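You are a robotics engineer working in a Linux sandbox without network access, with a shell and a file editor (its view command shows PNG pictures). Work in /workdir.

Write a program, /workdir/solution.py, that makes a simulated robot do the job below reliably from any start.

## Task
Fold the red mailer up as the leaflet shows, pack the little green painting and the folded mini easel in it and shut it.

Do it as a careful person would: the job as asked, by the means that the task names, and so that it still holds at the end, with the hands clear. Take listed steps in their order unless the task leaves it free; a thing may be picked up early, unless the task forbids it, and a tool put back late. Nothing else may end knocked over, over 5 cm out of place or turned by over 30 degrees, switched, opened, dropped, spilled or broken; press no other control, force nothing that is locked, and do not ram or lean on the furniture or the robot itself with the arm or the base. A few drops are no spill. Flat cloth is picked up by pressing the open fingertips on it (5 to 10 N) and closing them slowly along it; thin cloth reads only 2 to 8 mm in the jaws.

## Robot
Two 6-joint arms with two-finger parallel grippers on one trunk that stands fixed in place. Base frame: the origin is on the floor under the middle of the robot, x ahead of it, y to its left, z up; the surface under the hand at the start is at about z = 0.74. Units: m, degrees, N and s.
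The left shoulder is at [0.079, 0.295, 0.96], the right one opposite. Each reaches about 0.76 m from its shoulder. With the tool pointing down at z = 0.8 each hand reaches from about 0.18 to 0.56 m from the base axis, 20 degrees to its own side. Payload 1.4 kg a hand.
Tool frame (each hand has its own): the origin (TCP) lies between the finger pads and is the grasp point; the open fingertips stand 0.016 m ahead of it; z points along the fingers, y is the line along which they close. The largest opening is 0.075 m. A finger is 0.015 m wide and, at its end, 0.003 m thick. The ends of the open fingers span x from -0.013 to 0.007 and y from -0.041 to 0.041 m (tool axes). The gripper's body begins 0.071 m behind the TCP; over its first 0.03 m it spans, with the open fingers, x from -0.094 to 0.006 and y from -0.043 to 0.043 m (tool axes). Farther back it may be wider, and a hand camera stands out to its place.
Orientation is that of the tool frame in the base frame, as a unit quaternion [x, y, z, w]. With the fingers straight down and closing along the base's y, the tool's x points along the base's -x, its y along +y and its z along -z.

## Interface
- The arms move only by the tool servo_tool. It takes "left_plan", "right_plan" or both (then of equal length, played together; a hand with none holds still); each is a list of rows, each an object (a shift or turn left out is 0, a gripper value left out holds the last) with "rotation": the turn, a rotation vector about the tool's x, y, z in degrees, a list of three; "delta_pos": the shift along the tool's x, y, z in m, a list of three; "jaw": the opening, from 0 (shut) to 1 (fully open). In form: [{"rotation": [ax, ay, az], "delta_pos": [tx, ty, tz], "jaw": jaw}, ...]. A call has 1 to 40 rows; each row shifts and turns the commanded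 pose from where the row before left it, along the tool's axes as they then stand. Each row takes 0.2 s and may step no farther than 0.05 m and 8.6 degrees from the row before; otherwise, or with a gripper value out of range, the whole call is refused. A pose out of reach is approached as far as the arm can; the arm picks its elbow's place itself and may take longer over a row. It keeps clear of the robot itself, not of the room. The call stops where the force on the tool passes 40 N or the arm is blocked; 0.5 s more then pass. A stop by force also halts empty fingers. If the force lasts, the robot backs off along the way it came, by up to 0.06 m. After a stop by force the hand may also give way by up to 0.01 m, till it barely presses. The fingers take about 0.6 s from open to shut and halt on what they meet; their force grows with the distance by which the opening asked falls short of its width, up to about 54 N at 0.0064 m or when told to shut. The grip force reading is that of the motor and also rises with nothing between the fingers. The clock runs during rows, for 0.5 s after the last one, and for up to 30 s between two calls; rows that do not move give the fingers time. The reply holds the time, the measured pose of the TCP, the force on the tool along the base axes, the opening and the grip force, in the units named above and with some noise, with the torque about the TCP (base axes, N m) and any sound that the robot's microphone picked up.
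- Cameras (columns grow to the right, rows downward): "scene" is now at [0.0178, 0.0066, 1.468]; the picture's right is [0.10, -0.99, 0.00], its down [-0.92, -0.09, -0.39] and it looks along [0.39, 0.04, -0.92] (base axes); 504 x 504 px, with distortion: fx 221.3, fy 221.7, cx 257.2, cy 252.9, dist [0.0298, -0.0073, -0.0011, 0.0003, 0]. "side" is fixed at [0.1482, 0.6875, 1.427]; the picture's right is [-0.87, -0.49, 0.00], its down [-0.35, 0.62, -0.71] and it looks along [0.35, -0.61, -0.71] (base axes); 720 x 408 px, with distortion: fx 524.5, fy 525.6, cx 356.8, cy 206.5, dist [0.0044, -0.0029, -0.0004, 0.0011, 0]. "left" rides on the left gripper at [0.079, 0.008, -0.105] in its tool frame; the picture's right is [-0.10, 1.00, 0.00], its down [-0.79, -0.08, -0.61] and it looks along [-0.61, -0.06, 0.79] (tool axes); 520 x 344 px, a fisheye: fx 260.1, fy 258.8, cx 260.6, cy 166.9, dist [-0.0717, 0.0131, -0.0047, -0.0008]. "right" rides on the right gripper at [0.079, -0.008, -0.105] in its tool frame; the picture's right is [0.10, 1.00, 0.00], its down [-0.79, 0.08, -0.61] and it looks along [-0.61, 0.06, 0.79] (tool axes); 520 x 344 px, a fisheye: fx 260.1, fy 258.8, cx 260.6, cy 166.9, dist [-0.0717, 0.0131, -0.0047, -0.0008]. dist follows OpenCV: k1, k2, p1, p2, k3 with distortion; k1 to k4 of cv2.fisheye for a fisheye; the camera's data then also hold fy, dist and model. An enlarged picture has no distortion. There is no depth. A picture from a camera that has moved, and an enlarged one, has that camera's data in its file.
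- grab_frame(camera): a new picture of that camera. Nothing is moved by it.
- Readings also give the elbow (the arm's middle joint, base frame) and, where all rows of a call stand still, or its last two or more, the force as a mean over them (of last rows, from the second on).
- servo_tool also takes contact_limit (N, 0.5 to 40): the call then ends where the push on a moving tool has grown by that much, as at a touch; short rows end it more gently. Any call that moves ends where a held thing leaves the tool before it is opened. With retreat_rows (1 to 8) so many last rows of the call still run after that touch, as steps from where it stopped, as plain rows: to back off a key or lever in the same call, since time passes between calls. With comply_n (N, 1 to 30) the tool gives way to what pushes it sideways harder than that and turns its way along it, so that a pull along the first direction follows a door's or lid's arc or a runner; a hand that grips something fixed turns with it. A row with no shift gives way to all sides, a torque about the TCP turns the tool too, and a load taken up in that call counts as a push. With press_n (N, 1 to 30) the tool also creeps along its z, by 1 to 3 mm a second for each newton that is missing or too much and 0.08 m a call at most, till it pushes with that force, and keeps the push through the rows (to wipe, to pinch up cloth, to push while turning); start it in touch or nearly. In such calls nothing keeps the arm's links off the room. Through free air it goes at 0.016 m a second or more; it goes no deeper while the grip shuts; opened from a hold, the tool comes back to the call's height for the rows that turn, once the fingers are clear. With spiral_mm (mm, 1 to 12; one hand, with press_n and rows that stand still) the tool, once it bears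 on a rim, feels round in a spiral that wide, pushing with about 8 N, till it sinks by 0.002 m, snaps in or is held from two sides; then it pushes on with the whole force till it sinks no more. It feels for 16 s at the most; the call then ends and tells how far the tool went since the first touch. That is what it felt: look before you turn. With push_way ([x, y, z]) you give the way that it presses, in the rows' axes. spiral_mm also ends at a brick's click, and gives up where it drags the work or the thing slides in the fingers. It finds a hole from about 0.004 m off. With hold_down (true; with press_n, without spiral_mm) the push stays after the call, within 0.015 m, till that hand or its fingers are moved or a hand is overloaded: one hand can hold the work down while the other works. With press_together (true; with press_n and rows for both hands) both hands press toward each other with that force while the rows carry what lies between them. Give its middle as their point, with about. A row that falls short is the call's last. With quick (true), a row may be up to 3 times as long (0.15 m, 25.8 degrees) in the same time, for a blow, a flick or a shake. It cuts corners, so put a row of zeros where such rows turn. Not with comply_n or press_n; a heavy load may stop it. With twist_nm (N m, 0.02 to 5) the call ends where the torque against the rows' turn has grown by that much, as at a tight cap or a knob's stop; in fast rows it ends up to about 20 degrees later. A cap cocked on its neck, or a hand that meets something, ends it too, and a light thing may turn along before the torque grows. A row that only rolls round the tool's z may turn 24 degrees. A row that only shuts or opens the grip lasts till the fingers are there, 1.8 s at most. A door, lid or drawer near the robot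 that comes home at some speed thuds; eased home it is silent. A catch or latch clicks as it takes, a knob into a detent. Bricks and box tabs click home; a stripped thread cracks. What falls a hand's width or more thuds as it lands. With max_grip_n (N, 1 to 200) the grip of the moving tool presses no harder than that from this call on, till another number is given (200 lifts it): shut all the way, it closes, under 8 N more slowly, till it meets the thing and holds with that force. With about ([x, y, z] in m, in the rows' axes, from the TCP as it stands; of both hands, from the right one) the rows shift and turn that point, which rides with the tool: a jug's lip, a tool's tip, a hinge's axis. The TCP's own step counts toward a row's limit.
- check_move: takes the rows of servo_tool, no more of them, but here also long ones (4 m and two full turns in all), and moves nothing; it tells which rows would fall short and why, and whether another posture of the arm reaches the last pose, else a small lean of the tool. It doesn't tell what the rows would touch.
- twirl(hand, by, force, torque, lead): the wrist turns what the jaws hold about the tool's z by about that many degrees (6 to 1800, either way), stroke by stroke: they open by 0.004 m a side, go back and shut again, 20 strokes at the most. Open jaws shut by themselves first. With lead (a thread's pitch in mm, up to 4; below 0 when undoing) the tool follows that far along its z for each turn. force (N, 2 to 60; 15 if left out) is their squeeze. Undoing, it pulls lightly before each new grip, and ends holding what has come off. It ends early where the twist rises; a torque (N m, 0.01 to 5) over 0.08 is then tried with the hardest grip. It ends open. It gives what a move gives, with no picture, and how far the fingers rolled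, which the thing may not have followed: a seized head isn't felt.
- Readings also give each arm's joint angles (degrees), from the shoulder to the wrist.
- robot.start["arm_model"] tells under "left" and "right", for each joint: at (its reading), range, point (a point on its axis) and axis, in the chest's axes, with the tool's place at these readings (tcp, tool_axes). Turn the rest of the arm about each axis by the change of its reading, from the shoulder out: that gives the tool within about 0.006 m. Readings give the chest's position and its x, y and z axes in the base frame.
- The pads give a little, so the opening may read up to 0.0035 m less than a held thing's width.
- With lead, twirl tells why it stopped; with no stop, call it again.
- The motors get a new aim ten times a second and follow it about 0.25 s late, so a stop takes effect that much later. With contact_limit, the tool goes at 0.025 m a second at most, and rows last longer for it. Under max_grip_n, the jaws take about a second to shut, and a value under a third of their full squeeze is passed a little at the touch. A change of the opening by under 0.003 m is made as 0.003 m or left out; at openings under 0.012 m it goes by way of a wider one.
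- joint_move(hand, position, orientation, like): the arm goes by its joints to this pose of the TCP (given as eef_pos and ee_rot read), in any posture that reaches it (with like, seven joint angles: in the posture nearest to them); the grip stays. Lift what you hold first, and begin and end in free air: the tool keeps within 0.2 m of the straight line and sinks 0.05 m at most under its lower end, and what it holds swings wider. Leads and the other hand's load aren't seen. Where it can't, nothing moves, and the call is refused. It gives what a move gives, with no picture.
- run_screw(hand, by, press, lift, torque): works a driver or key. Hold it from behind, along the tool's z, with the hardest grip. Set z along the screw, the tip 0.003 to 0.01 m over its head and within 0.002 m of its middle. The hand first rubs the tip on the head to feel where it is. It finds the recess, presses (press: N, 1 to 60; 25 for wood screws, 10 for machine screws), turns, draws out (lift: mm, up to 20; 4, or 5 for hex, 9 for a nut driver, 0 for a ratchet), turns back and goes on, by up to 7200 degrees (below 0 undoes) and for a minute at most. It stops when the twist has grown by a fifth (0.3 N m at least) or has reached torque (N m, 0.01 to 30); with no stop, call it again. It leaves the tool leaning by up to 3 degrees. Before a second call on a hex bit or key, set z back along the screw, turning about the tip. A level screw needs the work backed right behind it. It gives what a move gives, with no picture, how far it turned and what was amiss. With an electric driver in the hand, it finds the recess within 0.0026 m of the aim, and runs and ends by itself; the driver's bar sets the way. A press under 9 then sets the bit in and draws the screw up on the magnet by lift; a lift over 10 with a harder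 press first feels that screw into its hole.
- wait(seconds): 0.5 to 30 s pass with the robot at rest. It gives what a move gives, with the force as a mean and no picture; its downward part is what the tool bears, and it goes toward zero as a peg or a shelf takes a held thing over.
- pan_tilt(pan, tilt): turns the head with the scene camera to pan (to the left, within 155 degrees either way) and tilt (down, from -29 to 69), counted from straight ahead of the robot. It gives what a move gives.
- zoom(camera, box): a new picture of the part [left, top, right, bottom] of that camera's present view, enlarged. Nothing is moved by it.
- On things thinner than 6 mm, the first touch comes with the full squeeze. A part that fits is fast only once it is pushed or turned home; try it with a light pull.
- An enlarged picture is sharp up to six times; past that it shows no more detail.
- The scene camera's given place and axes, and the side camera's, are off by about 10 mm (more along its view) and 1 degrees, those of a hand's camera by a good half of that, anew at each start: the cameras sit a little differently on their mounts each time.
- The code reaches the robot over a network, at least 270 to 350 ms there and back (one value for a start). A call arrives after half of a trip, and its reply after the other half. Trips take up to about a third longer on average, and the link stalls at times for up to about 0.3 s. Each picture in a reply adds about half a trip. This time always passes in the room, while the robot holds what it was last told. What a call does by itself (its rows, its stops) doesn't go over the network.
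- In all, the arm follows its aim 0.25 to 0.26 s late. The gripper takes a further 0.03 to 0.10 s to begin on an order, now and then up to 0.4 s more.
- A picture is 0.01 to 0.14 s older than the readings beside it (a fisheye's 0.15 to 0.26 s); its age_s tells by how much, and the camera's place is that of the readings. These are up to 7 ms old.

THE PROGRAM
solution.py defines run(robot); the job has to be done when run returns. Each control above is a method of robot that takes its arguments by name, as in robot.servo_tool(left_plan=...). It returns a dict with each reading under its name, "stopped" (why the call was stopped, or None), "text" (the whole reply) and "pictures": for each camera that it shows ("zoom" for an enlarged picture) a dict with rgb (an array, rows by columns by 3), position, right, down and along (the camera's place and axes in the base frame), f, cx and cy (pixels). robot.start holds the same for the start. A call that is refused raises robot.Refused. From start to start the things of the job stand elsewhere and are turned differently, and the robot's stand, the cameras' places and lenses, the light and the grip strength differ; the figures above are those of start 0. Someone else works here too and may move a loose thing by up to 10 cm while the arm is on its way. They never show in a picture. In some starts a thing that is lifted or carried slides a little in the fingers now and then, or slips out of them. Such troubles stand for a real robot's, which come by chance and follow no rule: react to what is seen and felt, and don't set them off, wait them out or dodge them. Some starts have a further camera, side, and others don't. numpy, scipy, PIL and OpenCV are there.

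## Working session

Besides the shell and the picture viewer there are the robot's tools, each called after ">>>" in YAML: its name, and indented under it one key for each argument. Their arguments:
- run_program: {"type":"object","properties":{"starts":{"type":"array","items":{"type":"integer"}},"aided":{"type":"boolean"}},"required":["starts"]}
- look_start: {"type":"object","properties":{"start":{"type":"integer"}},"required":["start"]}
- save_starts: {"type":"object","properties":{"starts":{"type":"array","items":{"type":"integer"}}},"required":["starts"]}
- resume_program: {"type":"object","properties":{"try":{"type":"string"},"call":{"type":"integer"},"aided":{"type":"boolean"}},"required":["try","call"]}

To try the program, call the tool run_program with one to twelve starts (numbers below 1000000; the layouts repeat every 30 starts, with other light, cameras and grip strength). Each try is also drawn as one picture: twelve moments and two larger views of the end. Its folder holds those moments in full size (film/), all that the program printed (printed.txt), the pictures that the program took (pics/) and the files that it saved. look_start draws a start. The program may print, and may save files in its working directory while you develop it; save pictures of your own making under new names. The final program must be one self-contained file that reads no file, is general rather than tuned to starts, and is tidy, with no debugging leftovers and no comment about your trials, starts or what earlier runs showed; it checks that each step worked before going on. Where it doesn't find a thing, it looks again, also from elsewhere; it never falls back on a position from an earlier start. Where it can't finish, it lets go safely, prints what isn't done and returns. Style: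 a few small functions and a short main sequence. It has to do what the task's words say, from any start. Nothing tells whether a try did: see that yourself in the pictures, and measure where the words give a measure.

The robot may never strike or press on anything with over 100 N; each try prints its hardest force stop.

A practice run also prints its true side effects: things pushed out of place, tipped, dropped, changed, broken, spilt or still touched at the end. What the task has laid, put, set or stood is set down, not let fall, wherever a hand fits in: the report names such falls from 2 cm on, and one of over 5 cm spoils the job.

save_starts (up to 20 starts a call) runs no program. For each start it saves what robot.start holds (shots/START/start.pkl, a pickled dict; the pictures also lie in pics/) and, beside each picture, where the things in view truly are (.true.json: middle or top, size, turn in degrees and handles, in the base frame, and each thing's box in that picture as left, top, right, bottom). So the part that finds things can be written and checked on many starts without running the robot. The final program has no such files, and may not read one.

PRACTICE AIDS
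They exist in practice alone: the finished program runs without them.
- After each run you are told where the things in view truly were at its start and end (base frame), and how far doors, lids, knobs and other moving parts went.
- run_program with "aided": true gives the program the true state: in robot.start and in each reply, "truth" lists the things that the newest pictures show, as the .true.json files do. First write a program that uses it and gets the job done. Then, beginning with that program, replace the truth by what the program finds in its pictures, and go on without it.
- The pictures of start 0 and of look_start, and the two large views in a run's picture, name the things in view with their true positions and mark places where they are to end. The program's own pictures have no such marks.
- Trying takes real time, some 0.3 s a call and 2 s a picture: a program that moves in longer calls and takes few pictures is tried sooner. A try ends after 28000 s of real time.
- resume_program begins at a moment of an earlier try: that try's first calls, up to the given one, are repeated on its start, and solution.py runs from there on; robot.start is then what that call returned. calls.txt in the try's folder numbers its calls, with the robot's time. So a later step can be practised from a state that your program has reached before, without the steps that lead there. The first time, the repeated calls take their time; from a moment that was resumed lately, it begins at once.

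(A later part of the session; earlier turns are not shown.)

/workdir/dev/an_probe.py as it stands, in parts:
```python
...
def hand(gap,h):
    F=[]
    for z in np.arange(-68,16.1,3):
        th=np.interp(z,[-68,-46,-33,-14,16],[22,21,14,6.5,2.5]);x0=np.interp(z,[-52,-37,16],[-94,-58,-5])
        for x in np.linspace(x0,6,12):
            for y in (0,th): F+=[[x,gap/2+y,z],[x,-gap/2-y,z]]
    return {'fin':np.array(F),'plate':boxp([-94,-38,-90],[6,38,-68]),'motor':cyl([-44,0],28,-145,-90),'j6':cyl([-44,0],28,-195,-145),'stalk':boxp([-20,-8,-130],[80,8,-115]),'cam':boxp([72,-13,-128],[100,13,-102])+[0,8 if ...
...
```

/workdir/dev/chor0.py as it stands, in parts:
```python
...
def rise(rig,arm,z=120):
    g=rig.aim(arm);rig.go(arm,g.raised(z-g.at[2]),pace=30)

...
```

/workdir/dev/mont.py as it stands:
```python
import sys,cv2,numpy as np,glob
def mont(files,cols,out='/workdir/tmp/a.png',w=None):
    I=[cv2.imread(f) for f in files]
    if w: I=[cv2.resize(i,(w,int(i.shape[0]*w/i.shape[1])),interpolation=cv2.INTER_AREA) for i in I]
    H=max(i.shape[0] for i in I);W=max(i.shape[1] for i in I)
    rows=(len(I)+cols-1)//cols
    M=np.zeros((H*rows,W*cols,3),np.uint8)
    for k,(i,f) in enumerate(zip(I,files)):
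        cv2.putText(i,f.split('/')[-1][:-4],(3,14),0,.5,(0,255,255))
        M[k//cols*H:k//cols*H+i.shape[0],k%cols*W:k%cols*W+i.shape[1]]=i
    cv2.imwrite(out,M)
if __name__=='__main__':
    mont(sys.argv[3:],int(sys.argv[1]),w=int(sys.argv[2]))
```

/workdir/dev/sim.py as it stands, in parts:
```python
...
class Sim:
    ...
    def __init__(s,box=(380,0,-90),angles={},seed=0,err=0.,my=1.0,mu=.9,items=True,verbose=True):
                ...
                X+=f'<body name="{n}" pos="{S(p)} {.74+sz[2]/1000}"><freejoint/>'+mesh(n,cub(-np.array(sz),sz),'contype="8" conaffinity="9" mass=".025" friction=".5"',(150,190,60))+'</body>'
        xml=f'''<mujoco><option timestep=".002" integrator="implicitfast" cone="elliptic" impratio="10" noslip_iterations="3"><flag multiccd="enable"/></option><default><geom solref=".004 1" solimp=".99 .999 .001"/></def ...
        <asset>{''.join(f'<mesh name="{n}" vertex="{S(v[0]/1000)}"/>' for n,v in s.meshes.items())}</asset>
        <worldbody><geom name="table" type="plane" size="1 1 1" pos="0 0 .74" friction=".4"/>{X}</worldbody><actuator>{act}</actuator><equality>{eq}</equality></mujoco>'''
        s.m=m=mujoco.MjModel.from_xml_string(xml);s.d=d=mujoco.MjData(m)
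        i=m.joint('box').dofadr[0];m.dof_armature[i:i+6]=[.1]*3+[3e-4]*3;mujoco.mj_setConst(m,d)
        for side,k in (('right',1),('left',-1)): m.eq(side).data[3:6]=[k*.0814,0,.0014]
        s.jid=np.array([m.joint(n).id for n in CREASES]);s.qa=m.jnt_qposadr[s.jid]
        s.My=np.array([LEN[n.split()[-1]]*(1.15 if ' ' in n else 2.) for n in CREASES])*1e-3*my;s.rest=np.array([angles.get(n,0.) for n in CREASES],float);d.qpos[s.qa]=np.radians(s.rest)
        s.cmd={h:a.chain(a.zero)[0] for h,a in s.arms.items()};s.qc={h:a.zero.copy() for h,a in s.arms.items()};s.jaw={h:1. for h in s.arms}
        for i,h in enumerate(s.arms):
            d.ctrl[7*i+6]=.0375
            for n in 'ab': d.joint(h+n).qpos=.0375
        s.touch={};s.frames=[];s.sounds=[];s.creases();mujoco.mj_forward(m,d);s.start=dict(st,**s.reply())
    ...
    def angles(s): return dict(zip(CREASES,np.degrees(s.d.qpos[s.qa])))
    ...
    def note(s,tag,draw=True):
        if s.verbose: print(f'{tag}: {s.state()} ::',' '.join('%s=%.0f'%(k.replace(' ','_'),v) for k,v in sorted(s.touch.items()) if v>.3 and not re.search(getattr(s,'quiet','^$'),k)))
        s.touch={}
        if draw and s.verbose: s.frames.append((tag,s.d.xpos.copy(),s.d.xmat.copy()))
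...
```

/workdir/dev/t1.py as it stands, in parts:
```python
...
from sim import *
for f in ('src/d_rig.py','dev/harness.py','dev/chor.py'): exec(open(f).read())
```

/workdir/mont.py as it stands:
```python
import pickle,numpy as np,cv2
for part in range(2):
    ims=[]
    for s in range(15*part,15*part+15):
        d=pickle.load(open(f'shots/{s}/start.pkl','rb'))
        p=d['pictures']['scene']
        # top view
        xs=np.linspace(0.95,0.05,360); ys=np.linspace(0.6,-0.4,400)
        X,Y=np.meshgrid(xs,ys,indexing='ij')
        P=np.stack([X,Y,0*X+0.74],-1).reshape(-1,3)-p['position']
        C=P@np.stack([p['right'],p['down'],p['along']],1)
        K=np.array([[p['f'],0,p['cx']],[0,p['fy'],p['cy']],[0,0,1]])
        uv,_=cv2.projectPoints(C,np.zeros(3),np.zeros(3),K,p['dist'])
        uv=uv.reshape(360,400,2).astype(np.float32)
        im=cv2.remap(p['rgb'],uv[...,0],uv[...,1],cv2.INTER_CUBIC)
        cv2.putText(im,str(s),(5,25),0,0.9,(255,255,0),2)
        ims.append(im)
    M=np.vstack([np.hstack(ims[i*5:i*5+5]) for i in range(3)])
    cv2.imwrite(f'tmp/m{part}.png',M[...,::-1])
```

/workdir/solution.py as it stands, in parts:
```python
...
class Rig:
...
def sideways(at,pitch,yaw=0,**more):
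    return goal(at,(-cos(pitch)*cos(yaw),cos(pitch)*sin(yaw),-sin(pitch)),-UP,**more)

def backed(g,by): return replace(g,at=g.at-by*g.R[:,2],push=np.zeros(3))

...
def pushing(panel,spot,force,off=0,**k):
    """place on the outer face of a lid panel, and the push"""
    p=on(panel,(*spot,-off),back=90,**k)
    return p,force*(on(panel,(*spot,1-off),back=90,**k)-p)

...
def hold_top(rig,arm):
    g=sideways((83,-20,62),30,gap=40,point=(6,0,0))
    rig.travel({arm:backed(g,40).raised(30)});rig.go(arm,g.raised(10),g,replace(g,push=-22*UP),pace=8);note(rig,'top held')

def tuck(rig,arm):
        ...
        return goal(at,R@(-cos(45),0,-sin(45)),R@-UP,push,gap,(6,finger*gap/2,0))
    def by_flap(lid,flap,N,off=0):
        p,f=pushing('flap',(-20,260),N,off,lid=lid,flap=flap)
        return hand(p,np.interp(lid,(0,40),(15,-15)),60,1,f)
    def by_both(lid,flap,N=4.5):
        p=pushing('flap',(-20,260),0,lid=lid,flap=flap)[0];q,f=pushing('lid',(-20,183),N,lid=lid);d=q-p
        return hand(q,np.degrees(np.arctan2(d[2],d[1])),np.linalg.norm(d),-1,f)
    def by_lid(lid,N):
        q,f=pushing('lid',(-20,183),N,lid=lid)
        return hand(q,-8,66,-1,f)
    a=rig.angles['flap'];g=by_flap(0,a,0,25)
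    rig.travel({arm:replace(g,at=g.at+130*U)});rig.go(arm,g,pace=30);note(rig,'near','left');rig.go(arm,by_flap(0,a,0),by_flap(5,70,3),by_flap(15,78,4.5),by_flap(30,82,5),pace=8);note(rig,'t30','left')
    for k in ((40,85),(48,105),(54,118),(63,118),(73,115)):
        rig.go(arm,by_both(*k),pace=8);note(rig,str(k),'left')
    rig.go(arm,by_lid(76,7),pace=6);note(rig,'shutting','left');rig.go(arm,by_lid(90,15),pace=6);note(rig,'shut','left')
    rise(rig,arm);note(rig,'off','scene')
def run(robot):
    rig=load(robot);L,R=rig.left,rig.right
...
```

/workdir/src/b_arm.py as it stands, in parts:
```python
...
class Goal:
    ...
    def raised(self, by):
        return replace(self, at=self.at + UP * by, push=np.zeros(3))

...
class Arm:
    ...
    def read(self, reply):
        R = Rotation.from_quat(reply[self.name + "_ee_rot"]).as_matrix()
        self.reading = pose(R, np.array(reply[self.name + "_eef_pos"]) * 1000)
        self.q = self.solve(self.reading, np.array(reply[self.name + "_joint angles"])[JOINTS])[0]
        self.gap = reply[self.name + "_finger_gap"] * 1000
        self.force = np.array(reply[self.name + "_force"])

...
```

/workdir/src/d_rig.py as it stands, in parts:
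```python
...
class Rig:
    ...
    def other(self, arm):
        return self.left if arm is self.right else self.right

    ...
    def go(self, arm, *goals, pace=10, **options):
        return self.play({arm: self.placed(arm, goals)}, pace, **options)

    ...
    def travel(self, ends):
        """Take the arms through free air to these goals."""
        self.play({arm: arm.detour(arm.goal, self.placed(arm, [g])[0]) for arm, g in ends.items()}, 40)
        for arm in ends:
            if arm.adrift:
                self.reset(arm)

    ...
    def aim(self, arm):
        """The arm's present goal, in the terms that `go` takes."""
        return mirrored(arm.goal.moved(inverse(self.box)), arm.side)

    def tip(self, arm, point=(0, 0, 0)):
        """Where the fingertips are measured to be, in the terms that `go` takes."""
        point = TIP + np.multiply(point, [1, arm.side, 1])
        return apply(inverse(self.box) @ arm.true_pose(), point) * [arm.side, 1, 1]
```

>>> resume_program:
  try: "049_start14"
  call: 290
  aided: true

```text
start 14: the program ran to its end; ended at 636 s after 31 calls; force stops 1, the hardest at 48 N; side effects: mailer right roll is still touched; mailer flap is still touched; picture: runs/052_start14/film.png
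truly, at the start (base frame, m): red mailer middle [0.397, 0.016, 0.741], turned -98.0 degrees; little green painting middle [0.405, -0.271, 0.748], turned 179.0 degrees; red mailer inside top [0.401, 0.016, 0.743], turned -98.0 degrees; folded mini easel middle [0.51, -0.235, 0.749], turned -61.0 degrees; drain hopper middle [0.335, 0.54, 0.765], turned -90.0 degrees; red mailer right inner wall middle [0.37, -0.165, 0.741], turned to 0.0 degrees (shut 90.0, open 0.0); catch beaker middle [0.335, 0.315, 0.775], turned -90.0 degrees; red mailer right wall top middle [0.375, -0.133, 0.741], turned to 0.0 degrees (shut 90.0, open 0.0); thumb nut middle [0.431, 0.315, 0.757], turned -90.0 degrees; red mailer right outer wall middle [0.38, -0.1, 0.741], turned to -0.0 degrees (shut 90.0, open 0.0); thumb nut middle [0.483, 0.315, 0.757], turned -90.0 degrees; spacer tube middle [0.529, 0.315, 0.787], turned -90.0 degrees; red mailer right back ear middle [0.465, -0.104, 0.741], turned to 0.0 degrees (shut 90.0, open 0.0); red mailer right front ear middle [0.297, -0.08, 0.741], turned to -0.0 degrees (shut 90.0, open 0.0); peg board middle [0.505, 0.315, 0.753], turned -90.0 degrees; spacer tube middle [0.579, 0.315, 0.787], turned -90.0 degrees
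truly, at the end (base frame, m): red mailer middle [0.4, 0.008, 0.742], turned -95.0 degrees; little green painting middle [0.405, -0.271, 0.748], turned 179.0 degrees; red mailer inside top [0.404, 0.008, 0.743], turned -95.0 degrees; folded mini easel middle [0.51, -0.235, 0.749], turned -61.0 degrees; red mailer right wall top middle [0.392, -0.076, 0.8], turned to 94.5 degrees (shut 90.0, open 0.0); red mailer lid middle [0.45, 0.004, 0.854], turned to 16.0 degrees (shut 90.0, open 0.0); red mailer tuck flap middle [0.414, 0.007, 0.904], turned to 86.4 degrees (shut 90.0, open 0.0); red mailer right front ear middle [0.361, -0.073, 0.77], turned to 89.8 degrees (shut 90.0, open 0.0); red mailer right outer wall middle [0.392, -0.08, 0.771], turned to 89.8 degrees (shut 90.0, open 0.0); red mailer right inner wall middle [0.393, -0.073, 0.771], turned to 85.1 degrees (shut 90.0, open 0.0); red mailer right lid wing middle [0.423, -0.066, 0.851], turned to 103.3 degrees (shut 90.0, open 0.0); red mailer left lid wing middle [0.436, 0.077, 0.851], turned to 103.3 degrees (shut 90.0, open 0.0); red mailer back wall middle [0.459, 0.003, 0.771], turned to 85.5 degrees (shut 90.0, open 0.0); red mailer front wall middle [0.344, 0.014, 0.771], turned to 89.7 degrees (shut 90.0, open 0.0); red mailer left wall top middle [0.408, 0.093, 0.801], turned to 92.0 degrees (shut 90.0, open 0.0); red mailer left inner wall middle [0.407, 0.089, 0.771], turned to 87.3 degrees (shut 90.0, open 0.0)
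truly, parts that move: red mailer right inner wall turns from 90 (shut) to 0 (open) degrees: 0 at the start, 0 to 87.9 on the way, 85.1 at the end; red mailer right wall top turns from 90 (shut) to 0 (open) degrees: 0 at the start, 0 to 94.7 on the way, 94.5 at the end; red mailer right outer wall turns from 90 (shut) to 0 (open) degrees: -0 at the start, -0 to 90 on the way, 89.8 at the end; red mailer right back ear turns from 90 (shut) to 0 (open) degrees: 0 at the start, 0 to 0 on the way, 0 at the end; red mailer right front ear turns from 90 (shut) to 0 (open) degrees: -0 at the start, -0 to 89.8 on the way, 89.8 at the end; red mailer left lid wing turns from 90 (shut) to 0 (open) degrees: 172 at the start, 103.3 to 172 on the way, 103.3 at the end; red mailer lid turns from 90 (shut) to 0 (open) degrees: 3.4 at the start, 0 to 45.3 on the way, 16 at the end; red mailer left wall top turns from 90 (shut) to 0 (open) degrees: 92.6 at the start, 92 to 92.6 on the way, 92 at the end
top held | box 1 0 y0 t0 | front=90 lid=2 flap=52 rfe=90 rw=103 ro=90 rt=94 ri=87 lw=172 lo=90 lt=92 li=87 | R[ 2 -2 -6] f[-1 -1 18] g41.0 L[-4 -1  4] f[2 0 9] g4.1
SAVED hold_top 600.8
wing | box 0 0 y0 t0 | front=90 rfe=90 rw=103 ro=90 rt=95 ri=86 lfe=90 lw=104 lo=90 lt=92 li=87 | R[ 2 -2 -6] f[ 0  0 16] g41.0 L[-1  4  2] f[ 0 -2  0] g75.0
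SAVED let_go_wing 608.0
near | box 0 0 y0 t0 | front=90 back=90 flap=52 rfe=90 rw=103 ro=90 rt=95 ri=86 lw=104 lt=92 li=87 | R[ 2 -2 -6] f[-2  0 15] g41.0 L[ 0 -2  1] f[ 1 -3  0] g60.0
t30 | box 0 0 y0 t0 | front=90 back=91 lid=9 flap=84 rfe=90 rw=103 ro=90 rt=95 ri=86 lw=103 lt=92 li=87 | R[ 2 -2 -6] f[-1 -1 17] g41.0 L[-1 12  2] f[ 1 -2  6] g60.7
(40, 85) | box 0 0 y0 t0 | front=90 back=91 lid=8 flap=100 rfe=90 rw=103 ro=90 rt=95 ri=86 lw=103 lt=92 li=87 | R[ 2 -2 -6] f[ 1 -1 17] g41.0 L[-3 24  8] f[ 7  3 15] g58.7
(48, 105) | box 0 -1 y1 t0 | front=90 back=91 lid=14 flap=113 rfe=90 rw=103 ro=90 rt=95 ri=86 lw=103 lt=92 li=87 | R[ 2 -3 -6] f[ 1 -2 16] g41.0 L[-3 25 12] f[ 4  5 10] g50.9
(54, 118) | box 0 -1 y1 t0 | front=90 back=91 lid=21 flap=116 rfe=90 rw=103 ro=90 rt=95 ri=86 lw=103 lt=92 li=87 | R[ 2 -3 -6] f[ 0  0 16] g41.0 L[-4 20 15] f[ 7  1 13] g48.7
(63, 118) | box 0 -1 y1 t0 | front=90 back=91 lid=31 flap=116 rfe=90 rw=103 ro=90 rt=95 ri=85 lw=103 lt=92 li=87 | R[ 2 -3 -6] f[ 0  1 16] g41.0 L[-4 18 18] f[ 8 -5 16] g48.7
(73, 115) | box 0 -1 y1 t0 | front=90 back=87 lid=45 flap=116 rfe=90 rw=103 ro=90 rt=95 ri=85 lw=103 lt=92 li=87 | R[ 2 -3 -6] f[ 1  0 16] g41.0 L[-4 19 21] f[12 -7 17] g48.7
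shutting | box 1 -1 y1 t0 | front=90 back=86 lid=15 flap=86 rfe=90 rw=103 ro=90 rt=95 ri=85 lw=103 lt=92 li=87 | R[ 2 -3 -6] f[-1  1 15] g40.9 L[-4 48 16] f[ 7 -2 28] g64.3
   >> stopped in row 4 (left hand): the force on the tool passed its limit at 48 N (the readings are from after the stop); the commanded pose is now the measured one
FAILED stopped in row 4 (left hand): the force on the tool passed its limit at 48 N (the readings are from after the stop); the commanded pose is now the measured one
```

```bash
cd /workdir; python3 dev/mont.py 3 0 $(ls runs/052_start14/pics/*left.png | head -6); ./sv 052
```

```text
/workdir/runs/052_start14
hold_top:296 let_go_wing:301 
```

View /workdir/tmp/a.png

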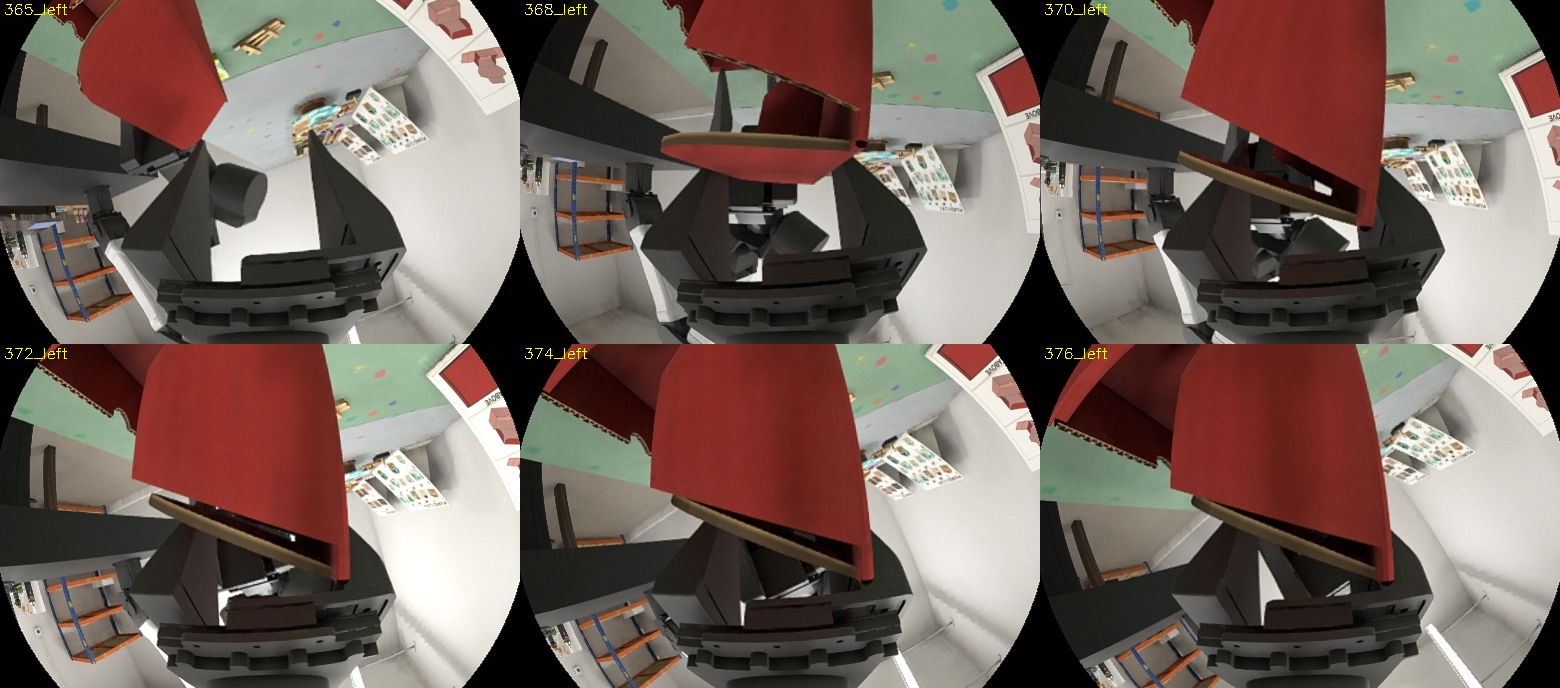

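```bash
cd /workdir; python3 - <<'E'
s=open('dev/chor.py').read()
i=s.index('    def by_flap')
s=s[:i]+'''    def by_flap(lid,flap,N,off=0):
        p,f=pushing('flap',(-15,258),N,off,lid=lid,flap=flap)
        return hand(p,np.interp(flap,(60,116),(10,-12)),55,1,f)
    def by_both(lid,flap=116):
        p,g=pushing('flap',(-15,258),5,lid=lid,flap=flap);q,f=pushing('lid',(-15,np.interp(lid,(5,60),(200,185))),5,lid=lid);d=q-p
        return hand(q,np.degrees(np.arctan2(d[2],d[1])),np.linalg.norm(d),-1,f+g)
    def by_lid(lid,N):
        q,f=pushing('lid',(-15,185),N,lid=lid)
        return hand(q,-8,62,-1,f)
    a=rig.angles['flap'];g=by_flap(0,a,0,25)
    rig.travel({arm:replace(g,at=g.at+130*U)});rig.go(arm,g,pace=30);rig.go(arm,by_flap(0,a,0),by_flap(4,80,4),by_flap(4,100,6),by_flap(0,116,6),pace=8);note(rig,'t116','left')
    for k in (5,25,45,58,69):
        rig.go(arm,by_both(k),pace=8);note(rig,str(k),'left')
    rig.go(arm,by_lid(76,7),pace=6);note(rig,'shutting','left');rig.go(arm,by_lid(90,15),pace=6);note(rig,'shut','left')
    rise(rig,arm);note(rig,'off','scene')
'''
open('dev/chor.py','w').write(s)
s=open('dev/sim.py').read()
s=s.replace("(1.15 if ' ' in n else 2.)","(1.15 if ' ' in n else 1.6 if n=='flap' else 2.)")
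open('dev/sim.py','w').write(s)
E
./pz | tail -10; ./st "(tuck,L),(rise,R),(note,'end')"
```

```text
t116: box 398 14 -0 y-97 t0 lid=3 flap=113 rw=97 rt=100 ri=80 lw=97 :: L.b0|flap=8 R.a0|right_top=10 R.b0|right_top=13
5: box 398 14 -0 y-97 t0 back=92 lid=10 flap=103 rw=97 rt=100 ri=80 lw=97 :: L.a0|lid=2 L.b0|flap=8 R.a0|right_top=10 R.b0|right_top=13
25: box 398 14 -0 y-97 t0 back=92 lid=28 flap=101 rw=97 rt=100 ri=80 lw=97 :: L.a0|lid=7 L.b0|flap=7 R.a0|right_top=10 R.b0|right_top=13
45: box 398 14 -0 y-97 t0 lid=53 flap=95 rw=97 rt=100 ri=80 lw=97 :: L.a0|lid=14 L.b0|flap=8 R.a0|right_top=11 R.b0|right_top=11
58: box 398 14 -0 y-97 t0 back=87 lid=70 flap=84 rw=97 rt=100 ri=80 lw=97 :: L.a0|lid=11 L.b0|flap=7 R.a0|right_top=11 R.b0|right_top=11
69: box 404 13 -0 y-99 t0 front=92 back=87 lid=79 flap=81 rw=104 rt=100 ri=80 lw=97 :: L.a0|lid=9 L.b0|flap=28 R.a0|right_top=25 R.b0|right_top=23 R.b0|right_wing=15
shutting: box 408 13 -0 y-100 t0 back=92 lid=77 flap=59 rw=95 rt=99 ri=81 lw=97 :: L.a0|lid=13 L.b0|flap=10 R.a0|right_top=28 R.b0|right_top=16 R.b0|right_wing=14
shut: box 409 13 -0 y-101 t0 front=92 back=92 lid=87 flap=45 rw=94 rt=100 ri=80 lw=94 :: L.a0|lid=41 R.a0|right_top=38 R.b0|right_top=19
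off: box 409 13 -0 y-101 t0 back=92 lid=78 flap=59 rw=101 rt=99 ri=81 lw=97 :: L.a0|lid=31 R.a0|right_top=32 R.b0|right_top=6 R.b0|right_wing=6
end: box 409 13 -0 y-101 t0 back=92 lid=78 flap=59 rw=101 rt=99 ri=81 lw=97 :: 
```

>>> resume_program:
  try: "052_start14"
  call: 301
  aided: true

```text
start 14: the program ran to its end; ended at 661 s after 33 calls; force stops 0; side effects: none; picture: runs/053_start14/film.png
truly, at the start (base frame, m): red mailer middle [0.397, 0.016, 0.741], turned -98.0 degrees; little green painting middle [0.405, -0.271, 0.748], turned 179.0 degrees; red mailer inside top [0.401, 0.016, 0.743], turned -98.0 degrees; folded mini easel middle [0.51, -0.235, 0.749], turned -61.0 degrees; drain hopper middle [0.335, 0.54, 0.765], turned -90.0 degrees; red mailer right inner wall middle [0.37, -0.165, 0.741], turned to 0.0 degrees (shut 90.0, open 0.0); catch beaker middle [0.335, 0.315, 0.775], turned -90.0 degrees; red mailer right wall top middle [0.375, -0.133, 0.741], turned to 0.0 degrees (shut 90.0, open 0.0); thumb nut middle [0.431, 0.315, 0.757], turned -90.0 degrees; red mailer right outer wall middle [0.38, -0.1, 0.741], turned to -0.0 degrees (shut 90.0, open 0.0); thumb nut middle [0.483, 0.315, 0.757], turned -90.0 degrees; spacer tube middle [0.529, 0.315, 0.787], turned -90.0 degrees; red mailer right back ear middle [0.465, -0.104, 0.741], turned to 0.0 degrees (shut 90.0, open 0.0); red mailer right front ear middle [0.297, -0.08, 0.741], turned to -0.0 degrees (shut 90.0, open 0.0); peg board middle [0.505, 0.315, 0.753], turned -90.0 degrees; spacer tube middle [0.579, 0.315, 0.787], turned -90.0 degrees
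truly, at the end (base frame, m): red mailer middle [0.406, 0.013, 0.742], turned -94.0 degrees; little green painting middle [0.405, -0.271, 0.748], turned 179.0 degrees; red mailer inside top [0.41, 0.012, 0.743], turned -94.0 degrees; folded mini easel middle [0.51, -0.235, 0.749], turned -61.0 degrees; red mailer left lid wing middle [0.413, 0.084, 0.829], turned to 103.2 degrees (shut 90.0, open 0.0); red mailer right lid wing middle [0.404, -0.059, 0.829], turned to 103.4 degrees (shut 90.0, open 0.0); red mailer left wall top middle [0.411, 0.098, 0.8], turned to 92.4 degrees (shut 90.0, open 0.0); red mailer right wall top middle [0.4, -0.072, 0.8], turned to 95.0 degrees (shut 90.0, open 0.0); catch beaker middle [0.335, 0.315, 0.775], turned -90.0 degrees; thumb nut middle [0.431, 0.315, 0.757], turned -90.0 degrees; red mailer left outer wall middle [0.411, 0.101, 0.771], turned to 89.5 degrees (shut 90.0, open 0.0); red mailer left front ear middle [0.379, 0.1, 0.77], turned to 89.5 degrees (shut 90.0, open 0.0); red mailer left inner wall middle [0.411, 0.094, 0.771], turned to 87.0 degrees (shut 90.0, open 0.0); red mailer right front ear middle [0.369, -0.07, 0.77], turned to 89.5 degrees (shut 90.0, open 0.0); red mailer right outer wall middle [0.4, -0.076, 0.771], turned to 89.6 degrees (shut 90.0, open 0.0); red mailer right inner wall middle [0.401, -0.069, 0.771], turned to 85.1 degrees (shut 90.0, open 0.0)
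truly, parts that move: red mailer right inner wall turns from 90 (shut) to 0 (open) degrees: 0 at the start, 0 to 87.9 on the way, 85.1 at the end; red mailer right wall top turns from 90 (shut) to 0 (open) degrees: 0 at the start, 0 to 95.3 on the way, 95 at the end; red mailer right outer wall turns from 90 (shut) to 0 (open) degrees: -0 at the start, -0 to 90 on the way, 89.6 at the end; red mailer right back ear turns from 90 (shut) to 0 (open) degrees: 0 at the start, 0 to 0 on the way, 0 at the end; red mailer right front ear turns from 90 (shut) to 0 (open) degrees: -0 at the start, -0 to 89.8 on the way, 89.5 at the end; red mailer left lid wing turns from 90 (shut) to 0 (open) degrees: 172 at the start, 103.2 to 172 on the way, 103.2 at the end; red mailer lid turns from 90 (shut) to 0 (open) degrees: 3.4 at the start, 0 to 73.2 on the way, 40 at the end; red mailer left wall top turns from 90 (shut) to 0 (open) degrees: 92.6 at the start, 92.4 to 92.6 on the way, 92.4 at the end
t116 | box 0 0 y0 t0 | front=90 back=91 lid=10 flap=52 rfe=90 rw=103 ro=90 rt=95 ri=86 lbe=90 lw=103 lt=92 | R[ 2 -2 -6] f[-2  0 16] g41.0 L[ 0 16 -6] f[-1 -2  0] g54.8
5 | box 0 0 y0 t0 | front=90 back=91 lid=20 flap=51 rfe=90 rw=103 ro=90 rt=95 ri=86 lbe=90 lw=103 lt=92 | R[ 2 -2 -6] f[ 0 -1 16] g41.0 L[ 4  6 -9] f[ 0  2 -2] g33.5
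25 | box 0 0 y1 t0 | front=90 back=91 lid=46 flap=51 rfe=90 rw=103 ro=90 rt=95 ri=86 lw=103 lt=92 li=87 | R[ 2 -2 -6] f[ 0  0 17] g41.0 L[ 6 -3 -7] f[1 4 0] g36.6
45 | box 0 0 y1 t0 | front=90 back=91 lid=65 flap=51 rfe=90 rw=112 ro=90 rt=95 ri=86 lw=103 lt=92 li=87 | R[ 2 -2 -6] f[ 0  0 16] g41.0 L[ 6 -2 -5] f[1 2 0] g39.5
58 | box 0 0 y1 t0 | front=90 back=91 lid=71 flap=51 rfe=90 rw=131 ro=90 rt=95 ri=85 lw=103 lt=92 li=87 | R[ 2 -3 -6] f[ 0  0 16] g41.0 L[-1 10  5] f[1 1 6] g42.0
69 | box 0 0 y0 t0 | front=90 back=91 lid=73 flap=51 rfe=90 rw=140 ro=89 rt=95 ri=85 lw=103 lt=92 li=87 | R[ 2 -3 -6] f[-1  0 16] g41.0 L[-6 17 19] f[ 6 -4 15] g41.7
shutting | box 0 0 y1 t0 | front=90 back=91 lid=73 flap=51 rfe=90 rw=141 ro=90 rt=95 ri=85 lfe=90 lw=103 lt=92 | R[ 2 -3 -6] f[ 0 -2 16] g40.9 L[-2  4 -2] f[1 0 5] g60.6
shut | box 0 -1 y1 t0 | front=90 back=91 lid=73 flap=76 rfe=90 rw=141 ro=90 rt=95 ri=85 lw=103 lt=92 li=87 | R[ 2 -3 -6] f[-1  0 15] g40.9 L[-7 12  7] f[ 5 -2 22] g61.4
off | box 0 -1 y1 t0 | front=90 back=91 lid=44 flap=52 rfe=90 rw=103 ro=90 rt=95 ri=85 lw=103 lt=92 li=87 | R[ 2 -3 -6] f[ 0 -1 17] g40.9 L[-1  2  0] f[-1 -3  0] g60.5
SAVED tuck 646.6
SAVED rise 657.5
end | box 0 0 y0 t0 | rfe=90 rw=103 ro=90 rt=95 ri=85 lfe=90 lw=103 lo=90 lt=92 li=87 | R[-1  2  0] f[ 0 -3  0] g41.0 L[-1  1  1] f[ 1 -2  0] g60.5
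SAVED note 660.8
```

```bash
cd /workdir; python3 dev/mont.py 3 0 $(ls runs/053_start14/pics/*left.png | head -2) $(ls runs/053_start14/film/* | sed -n 3,6p); ls runs/053_start14/film/ | head -3;  python3 dev/mont.py 3 520 $(ls runs/053_start14/pics/*left.png | head -2) $(ls runs/053_start14/film/* | sed -n 3,6p)
```

```text
00_585s.png
01_585s.png
02_617s.png
```

View /workdir/tmp/a.png

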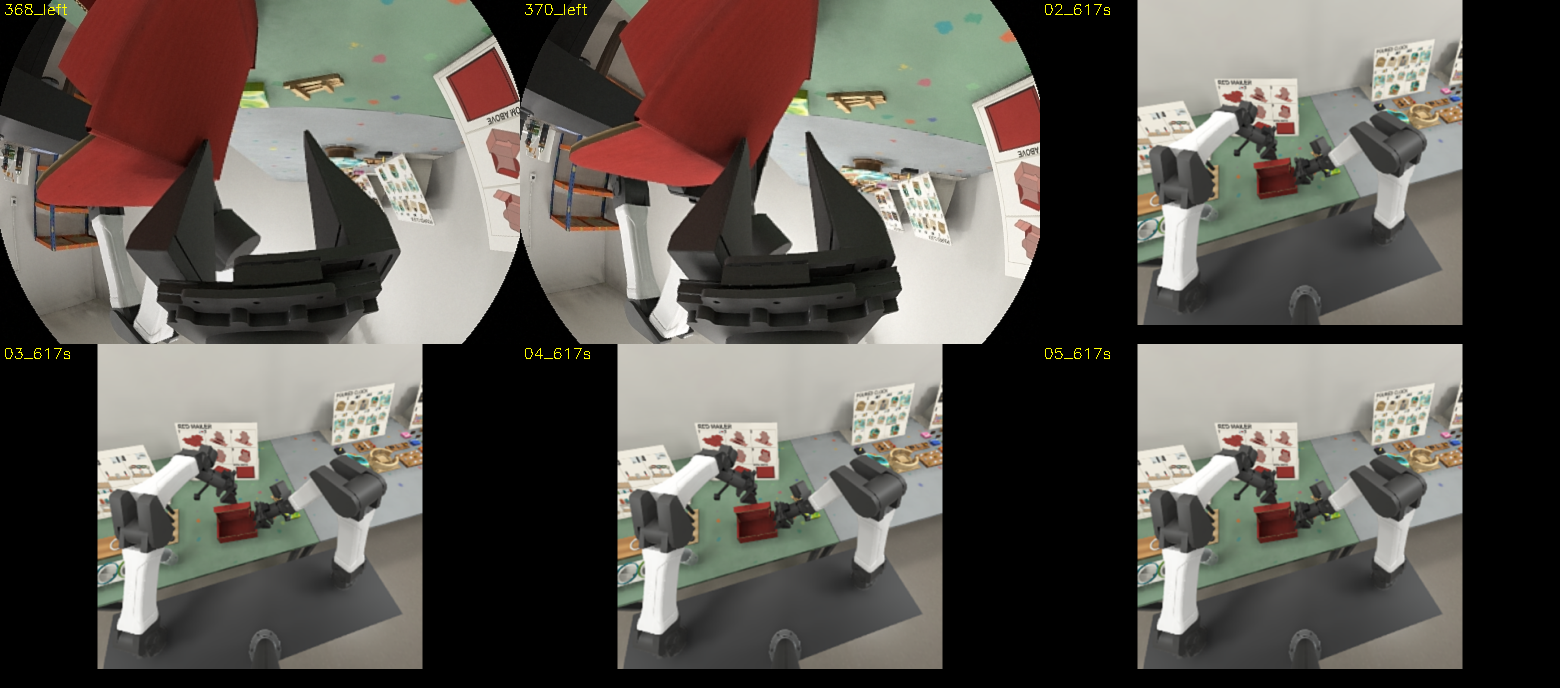

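```bash
cd /workdir; python3 - <<'E'
s=open('dev/chor.py').read()
i=s.index('    def by_flap')
s=s[:i]+'''    def by_flap(lid,flap,N,off=0):
        p,f=pushing('flap',(-15,262),N,off,lid=lid,flap=flap)
        return hand(p,np.interp(flap,(60,116),(5,-12)),58,1,f)
    def by_both(lid,flap=116):
        p,g=pushing('flap',(-15,259),4,lid=lid,flap=flap);q,f=pushing('lid',(-15,np.interp(lid,(5,60),(200,185))),3,lid=lid);d=q-p
        return hand(q,np.degrees(np.arctan2(d[2],d[1])),np.linalg.norm(d),-1,f+g)
    def by_lid(lid,N):
        q,f=pushing('lid',(-15,185),N,lid=lid)
        return hand(q,-8,62,-1,f)
    a=rig.angles['flap'];g=by_flap(0,a,0,25)
    rig.travel({arm:replace(g,at=g.at+130*U)});rig.go(arm,g,pace=30)
    guide(rig,arm,by_flap(0,a,0),by_flap(7,80,2),by_flap(5,100,3),by_flap(0,116,4),*[by_both(k) for k in (5,17,30,42,52,60,69)])
    rig.go(arm,by_lid(76,7),pace=6);note(rig,'shutting','left');rig.go(arm,by_lid(90,15),pace=6);note(rig,'shut','left')
    rise(rig,arm);note(rig,'off','scene')

def guide(rig,arm,*goals):
    bias=np.zeros(3)
    for g in goals:
        rig.go(arm,replace(g,at=g.at+bias),pace=8);e=rig.tip(arm)-g.at
        note(rig,'e%s'%e.round());bias=np.clip(bias-.8*e,-15,15)
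'''
open('dev/chor.py','w').write(s)
E
sed -i "s/1.6 if n=='flap' else //" dev/sim.py
./pz | tail -15 | cut -c1-170; ./st "(tuck,L),(rise,R),(note,'end')"
```

```text
e[ 0.  0. -0.]: box 399 15 -0 y-97 t0 back=92 flap=46 rw=97 rt=100 ri=80 lw=97 :: R.a0|right_top=6 R.b0|right_top=15
e[ 1. -2.  2.]: box 399 15 -0 y-97 t0 back=92 lid=9 flap=70 rw=97 rt=100 ri=80 lw=97 :: L.b0|flap=5 R.a0|right_top=6 R.b0|right_top=15
e[ 1. -6.  2.]: box 399 15 0 y-97 t0 back=92 lid=8 flap=89 rw=97 rt=100 ri=80 lw=97 :: L.b0|flap=9 R.a0|right_top=6 R.b0|right_top=15
e[ 1. -1.  0.]: box 399 15 -0 y-97 t0 lid=3 flap=114 rw=97 rt=100 ri=80 lw=97 :: L.b0|flap=10 R.a0|right_top=7 R.b0|right_top=14
e[ 1. -4. -0.]: box 399 15 -0 y-97 t0 lid=7 flap=112 rw=97 rt=100 ri=80 lw=97 :: L.b0|flap=10 R.a0|right_top=7 R.b0|right_top=13
e[ 0. -2. -1.]: box 399 15 0 y-97 t0 back=92 lid=17 flap=115 rw=97 rt=100 ri=80 lw=97 :: L.a0|lid=3 L.b0|flap=10 R.a0|right_top=7 R.b0|right_top=13
e[ 0. -3. -3.]: box 399 15 0 y-97 t0 back=92 lid=31 flap=116 rw=97 rt=100 ri=80 lw=97 :: L.a0|lid=4 L.b0|flap=10 R.a0|right_top=8 R.b0|right_top=12
e[ 0. -1. -3.]: box 399 14 -0 y-98 t0 lid=43 flap=117 rw=97 rt=100 ri=80 lw=97 :: L.a0|lid=7 L.b0|flap=10 R.a0|right_top=12 R.b0|right_top=11
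e[ 0.  4. -1.]: box 400 13 -0 y-98 t0 back=87 lid=56 flap=114 rw=97 rt=100 ri=80 lw=97 :: L.a0|lid=13 L.b0|flap=11 R.a0|right_top=13 R.b0|right_top=9
e[-0.  5. -0.]: box 402 12 -0 y-98 t0 back=87 lid=64 flap=111 rw=97 rt=100 ri=80 lw=97 :: L.a0|lid=18 L.b0|flap=10 R.a0|right_top=15 R.b0|right_top=17
e[-1.  4. -0.]: box 402 12 -0 y-99 t0 back=87 lid=73 flap=110 rw=105 rt=100 ri=80 lw=97 :: L.a0|lid=11 L.b0|flap=9 R.a0|right_top=16 R.b0|right_top=10 R.b0|right_wing=3
shutting: box 403 12 -0 y-99 t0 front=87 back=87 lid=73 flap=95 rw=105 rt=100 ri=80 lw=97 :: L.a0|lid=17 L.b0|flap=10 R.a0|right_top=21 R.b0|right_top=15 R.b0|right_wing=
shut: box 403 11 -0 y-99 t0 front=87 back=87 lid=79 flap=94 rw=105 rt=100 ri=80 lw=97 :: L.a0|lid=56 R.a0|right_top=18 R.b0|right_top=73 R.b0|right_wing=75
off: box 403 12 -0 y-99 t0 front=87 back=87 lid=79 flap=94 rw=105 rt=99 ri=81 lw=97 :: L.a0|lid=41 R.a0|right_top=13 R.b0|right_top=63 R.b0|right_wing=63
end: box 403 12 -0 y-99 t0 front=87 back=87 lid=79 flap=94 rw=105 rt=99 ri=81 lw=97 :: 
```

```bash
cd /workdir; python3 - <<'E'
s=open('dev/chor.py').read()
s=s.replace("rig.go(arm,by_lid(76,7),pace=6);note(rig,'shutting','left');","rig.go(arm,by_lid(71,6),pace=6);note(rig,'shutting','left');o=rig.other(arm);g=rig.aim(o).raised(4);rig.go(o,g,backed(g,40),pace=8);note(rig,'free');")
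s=s.replace("sideways((83,-20,62),30,gap=40","sideways((85,-24,62),30,gap=36")
open('dev/chor.py','w').write(s)
E
./pz | tail -5 | cut -c1-170; ./st "(hold_top,R),(let_go_wing,L),(tuck,L),(rise,R),(note,'end')"
```

```text
shutting: box 405 10 -0 y-100 t0 front=87 back=92 lid=69 flap=101 rw=102 rt=99 ri=81 lw=97 :: L.a0|lid=10 L.b0|flap=9 R.a0|right_top=49 R.b0|right_top=18 R.b0|right_wing=
free: box 396 10 -0 y-99 t0 front=85 back=92 lid=71 flap=99 rw=97 lw=97 :: L.a0|lid=7 R.a0|right_top=17 R.b0|right_top=8 R.b0|right_wing=2
shut: box 399 13 -0 y-99 t0 back=92 lid=91 flap=88 rw=96 lw=96 :: L.a0|lid=34
off: box 398 9 -0 y-99 t0 front=84 back=92 lid=76 flap=97 rw=97 rt=86 ri=93 lw=97 lt=87 li=93 :: L.a0|lid=20
end: box 398 9 -0 y-99 t0 front=84 back=92 lid=76 flap=97 rw=97 rt=86 ri=93 lw=97 lt=87 li=93 :: 
```

>>> resume_program:
  try: "049_start14"
  call: 290
  aided: true

```text
start 14: the program ran to its end; ended at 683 s after 56 calls; force stops 0; side effects: none; picture: runs/054_start14/film.png
truly, at the start (base frame, m): red mailer middle [0.397, 0.016, 0.741], turned -98.0 degrees; little green painting middle [0.405, -0.271, 0.748], turned 179.0 degrees; red mailer inside top [0.401, 0.016, 0.743], turned -98.0 degrees; folded mini easel middle [0.51, -0.235, 0.749], turned -61.0 degrees; drain hopper middle [0.335, 0.54, 0.765], turned -90.0 degrees; red mailer right inner wall middle [0.37, -0.165, 0.741], turned to 0.0 degrees (shut 90.0, open 0.0); catch beaker middle [0.335, 0.315, 0.775], turned -90.0 degrees; red mailer right wall top middle [0.375, -0.133, 0.741], turned to 0.0 degrees (shut 90.0, open 0.0); thumb nut middle [0.431, 0.315, 0.757], turned -90.0 degrees; red mailer right outer wall middle [0.38, -0.1, 0.741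], turned to -0.0 degrees (shut 90.0, open 0.0); thumb nut middle [0.483, 0.315, 0.757], turned -90.0 degrees; spacer tube middle [0.529, 0.315, 0.787], turned -90.0 degrees; red mailer right back ear middle [0.465, -0.104, 0.741], turned to 0.0 degrees (shut 90.0, open 0.0); red mailer right front ear middle [0.297, -0.08, 0.741], turned to -0.0 degrees (shut 90.0, open 0.0); peg board middle [0.505, 0.315, 0.753], turned -90.0 degrees; spacer tube middle [0.579, 0.315, 0.787], turned -90.0 degrees
truly, at the end (base frame, m): red mailer middle [0.396, 0.014, 0.741], turned -95.0 degrees; little green painting middle [0.405, -0.271, 0.748], turned 179.0 degrees; folded mini easel middle [0.51, -0.235, 0.749], turned -61.0 degrees; red mailer left wall top middle [0.404, 0.099, 0.8], turned to 91.8 degrees (shut 90.0, open 0.0); red mailer right wall top middle [0.389, -0.071, 0.8], turned to 92.4 degrees (shut 90.0, open 0.0); catch beaker middle [0.335, 0.315, 0.775], turned -90.0 degrees; thumb nut middle [0.431, 0.315, 0.757], turned -90.0 degrees; red mailer left outer wall middle [0.404, 0.102, 0.771], turned to 89.5 degrees (shut 90.0, open 0.0); red mailer right outer wall middle [0.388, -0.074, 0.771], turned to 89.5 degrees (shut 90.0, open 0.0); red mailer left front ear middle [0.372, 0.102, 0.77], turned to 89.5 degrees (shut 90.0, open 0.0); red mailer right front ear middle [0.357, -0.068, 0.77], turned to 89.6 degrees (shut 90.0, open 0.0); red mailer left inner wall middle [0.404, 0.095, 0.771], turned to 87.5 degrees (shut 90.0, open 0.0); red mailer left lid wing middle [0.403, 0.086, 0.777], turned to 103.2 degrees (shut 90.0, open 0.0); red mailer right inner wall middle [0.389, -0.067, 0.771], turned to 86.9 degrees (shut 90.0, open 0.0); red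 mailer right lid wing middle [0.391, -0.058, 0.777], turned to 103.3 degrees (shut 90.0, open 0.0); thumb nut middle [0.483, 0.315, 0.757], turned -90.0 degrees
truly, parts that move: red mailer right inner wall turns from 90 (shut) to 0 (open) degrees: 0 at the start, 0 to 87.9 on the way, 86.9 at the end; red mailer right wall top turns from 90 (shut) to 0 (open) degrees: 0 at the start, 0 to 93.6 on the way, 92.4 at the end; red mailer right outer wall turns from 90 (shut) to 0 (open) degrees: -0 at the start, -0 to 90.2 on the way, 89.5 at the end; red mailer right back ear turns from 90 (shut) to 0 (open) degrees: 0 at the start, 0 to 0 on the way, 0 at the end; red mailer right front ear turns from 90 (shut) to 0 (open) degrees: -0 at the start, -0 to 90 on the way, 89.6 at the end; red mailer left lid wing turns from 90 (shut) to 0 (open) degrees: 172 at the start, 103.2 to 172 on the way, 103.2 at the end; red mailer lid turns from 90 (shut) to 0 (open) degrees: 3.4 at the start, -0.1 to 91.5 on the way, 91.5 at the end; red mailer left wall top turns from 90 (shut) to 0 (open) degrees: 92.6 at the start, 91.8 to 92.6 on the way, 91.8 at the end
 -1 17] g36.1 L[0 1 0] f[ 0 -1  2] g56.9
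e[-3. -1.  3.] | box 0 0 y0 t0 | front=90 back=91 lid=10 flap=88 rfe=90 rw=103 ro=90 rt=93 ri=87 lw=104 lt=92 li=87 | R[ 2 -2 -5] f[-1  0 17] g36.1 L[-3 -1  3] f[ 1 -4  4] g57.1
e[-3.  1.  2.] | box 0 0 y0 t0 | front=90 back=90 lid=5 flap=113 rfe=90 rw=103 ro=90 rt=93 ri=87 lw=103 lt=92 li=87 | R[ 2 -2 -5] f[-2  0 17] g36.1 L[-5  1  4] f[ 0 -3  6] g57.1
e[-0. -7. -1.] | box 0 0 y0 t0 | front=90 back=91 lid=9 flap=112 rfe=90 rw=103 ro=90 rt=93 ri=87 lw=103 lt=92 li=87 | R[ 2 -2 -5] f[-1 -1 17] g36.2 L[-5 -6  3] f[-2  3  4] g35.0
e[ 0. -2.  1.] | box 0 0 y0 t0 | front=90 back=91 lid=17 flap=115 rfe=90 rw=103 ro=90 rt=93 ri=87 lw=103 lt=92 li=87 | R[ 2 -2 -5] f[ 0  0 17] g36.1 L[-5 -7  4] f[-2  1  4] g35.1
e[ 0.  1. -1.] | box 0 0 y0 t0 | front=90 back=91 lid=28 flap=116 rfe=90 rw=103 ro=90 rt=93 ri=87 lw=103 lt=92 li=87 | R[ 2 -2 -5] f[ 0  0 16] g36.1 L[-5 -6  3] f[ 0 -2  6] g37.2
e[1. 2. 1.] | box 0 0 y0 t0 | front=90 back=91 lid=40 flap=116 rfe=90 rw=103 ro=90 rt=93 ri=87 lw=103 lt=92 li=87 | R[ 2 -2 -5] f[-1  0 17] g36.1 L[-4 -4  4] f[ 0 -1  6] g38.9
e[ 1. -1. -3.] | box 0 0 y0 t0 | front=90 back=91 lid=54 flap=116 rfe=90 rw=103 ro=90 rt=93 ri=87 lw=103 lt=92 li=87 | R[ 2 -2 -5] f[-1  0 16] g36.1 L[-3 -5  1] f[-1 -1  4] g39.3
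e[ 1.  1. -1.] | box 0 0 y0 t0 | front=90 back=90 lid=62 flap=116 rfe=90 rw=103 ro=90 rt=93 ri=87 lw=103 lt=92 li=87 | R[ 2 -2 -5] f[-1  0 17] g36.1 L[-3 -4  0] f[-1 -3  4] g40.3
e[ 1.  0. -3.] | box 0 0 y0 t0 | front=90 back=90 lid=72 flap=116 rfe=90 rw=107 ro=90 rt=93 ri=87 lfe=90 lw=103 lt=92 | R[ 2 -2 -5] f[ 0  0 17] g36.1 L[-2 -4 -2] f[ 0 -3  4] g40.1
shutting | box 0 0 y0 t0 | front=89 back=91 lid=70 flap=102 rfe=90 rw=106 ro=90 rt=94 ri=87 lfe=90 lw=103 lt=92 | R[ 2 -2 -5] f[ 0  0 16] g36.1 L[ 0  4 -3] f[ 0 -1  3] g62.4
free | box 0 0 y0 t0 | front=89 back=91 lid=71 flap=102 rfe=90 rw=103 ro=90 rt=92 ri=87 lfe=90 lw=103 lt=92 | R[-1  4  1] f[-1  1  0] g36.1 L[ 1  0 -3] f[1 1 3] g62.4
shut | box -5 -6 y1 t0 | front=89 lid=92 flap=88 rfe=90 rw=103 ro=90 rt=92 ri=87 lfe=90 lw=103 lt=92 li=88 | R[0 2 1] f[ 0  0 -1] g36.1 L[ 6 -5 -6] f[ 6 -2 19] g61.8
off | box -4 -5 y1 t0 | front=89 back=91 lid=92 flap=88 rfe=90 rw=103 ro=90 rt=92 ri=87 lt=92 | R[0 2 1] f[-1  1 -1] g36.1 L[1 2 0] f[ 0 -2  0] g62.3
SAVED tuck 669.2
SAVED rise 679.0
end | box 0 0 y0 t0 | rfe=90 rw=103 ro=90 rt=92 ri=87 lfe=90 lw=103 lo=90 lt=92 li=88 | R[-1  2  0] f[ 0 -2  0] g36.1 L[1 0 0] f[ 0  0 -1] g62.3
SAVED note 682.3
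```

```bash
cd /workdir; cp dev/chor.py dev/chor_054.py; python3 dev/mont.py 3 520 $(ls runs/054_start14/pics/*left.png | tail -2) $(ls runs/054_start14/pics/*zoom.png | tail -1); ./sv 054
```

```text
/workdir/runs/054_start14
hold_top:296 let_go_wing:301 tuck:338 rise:343 note:346 
```

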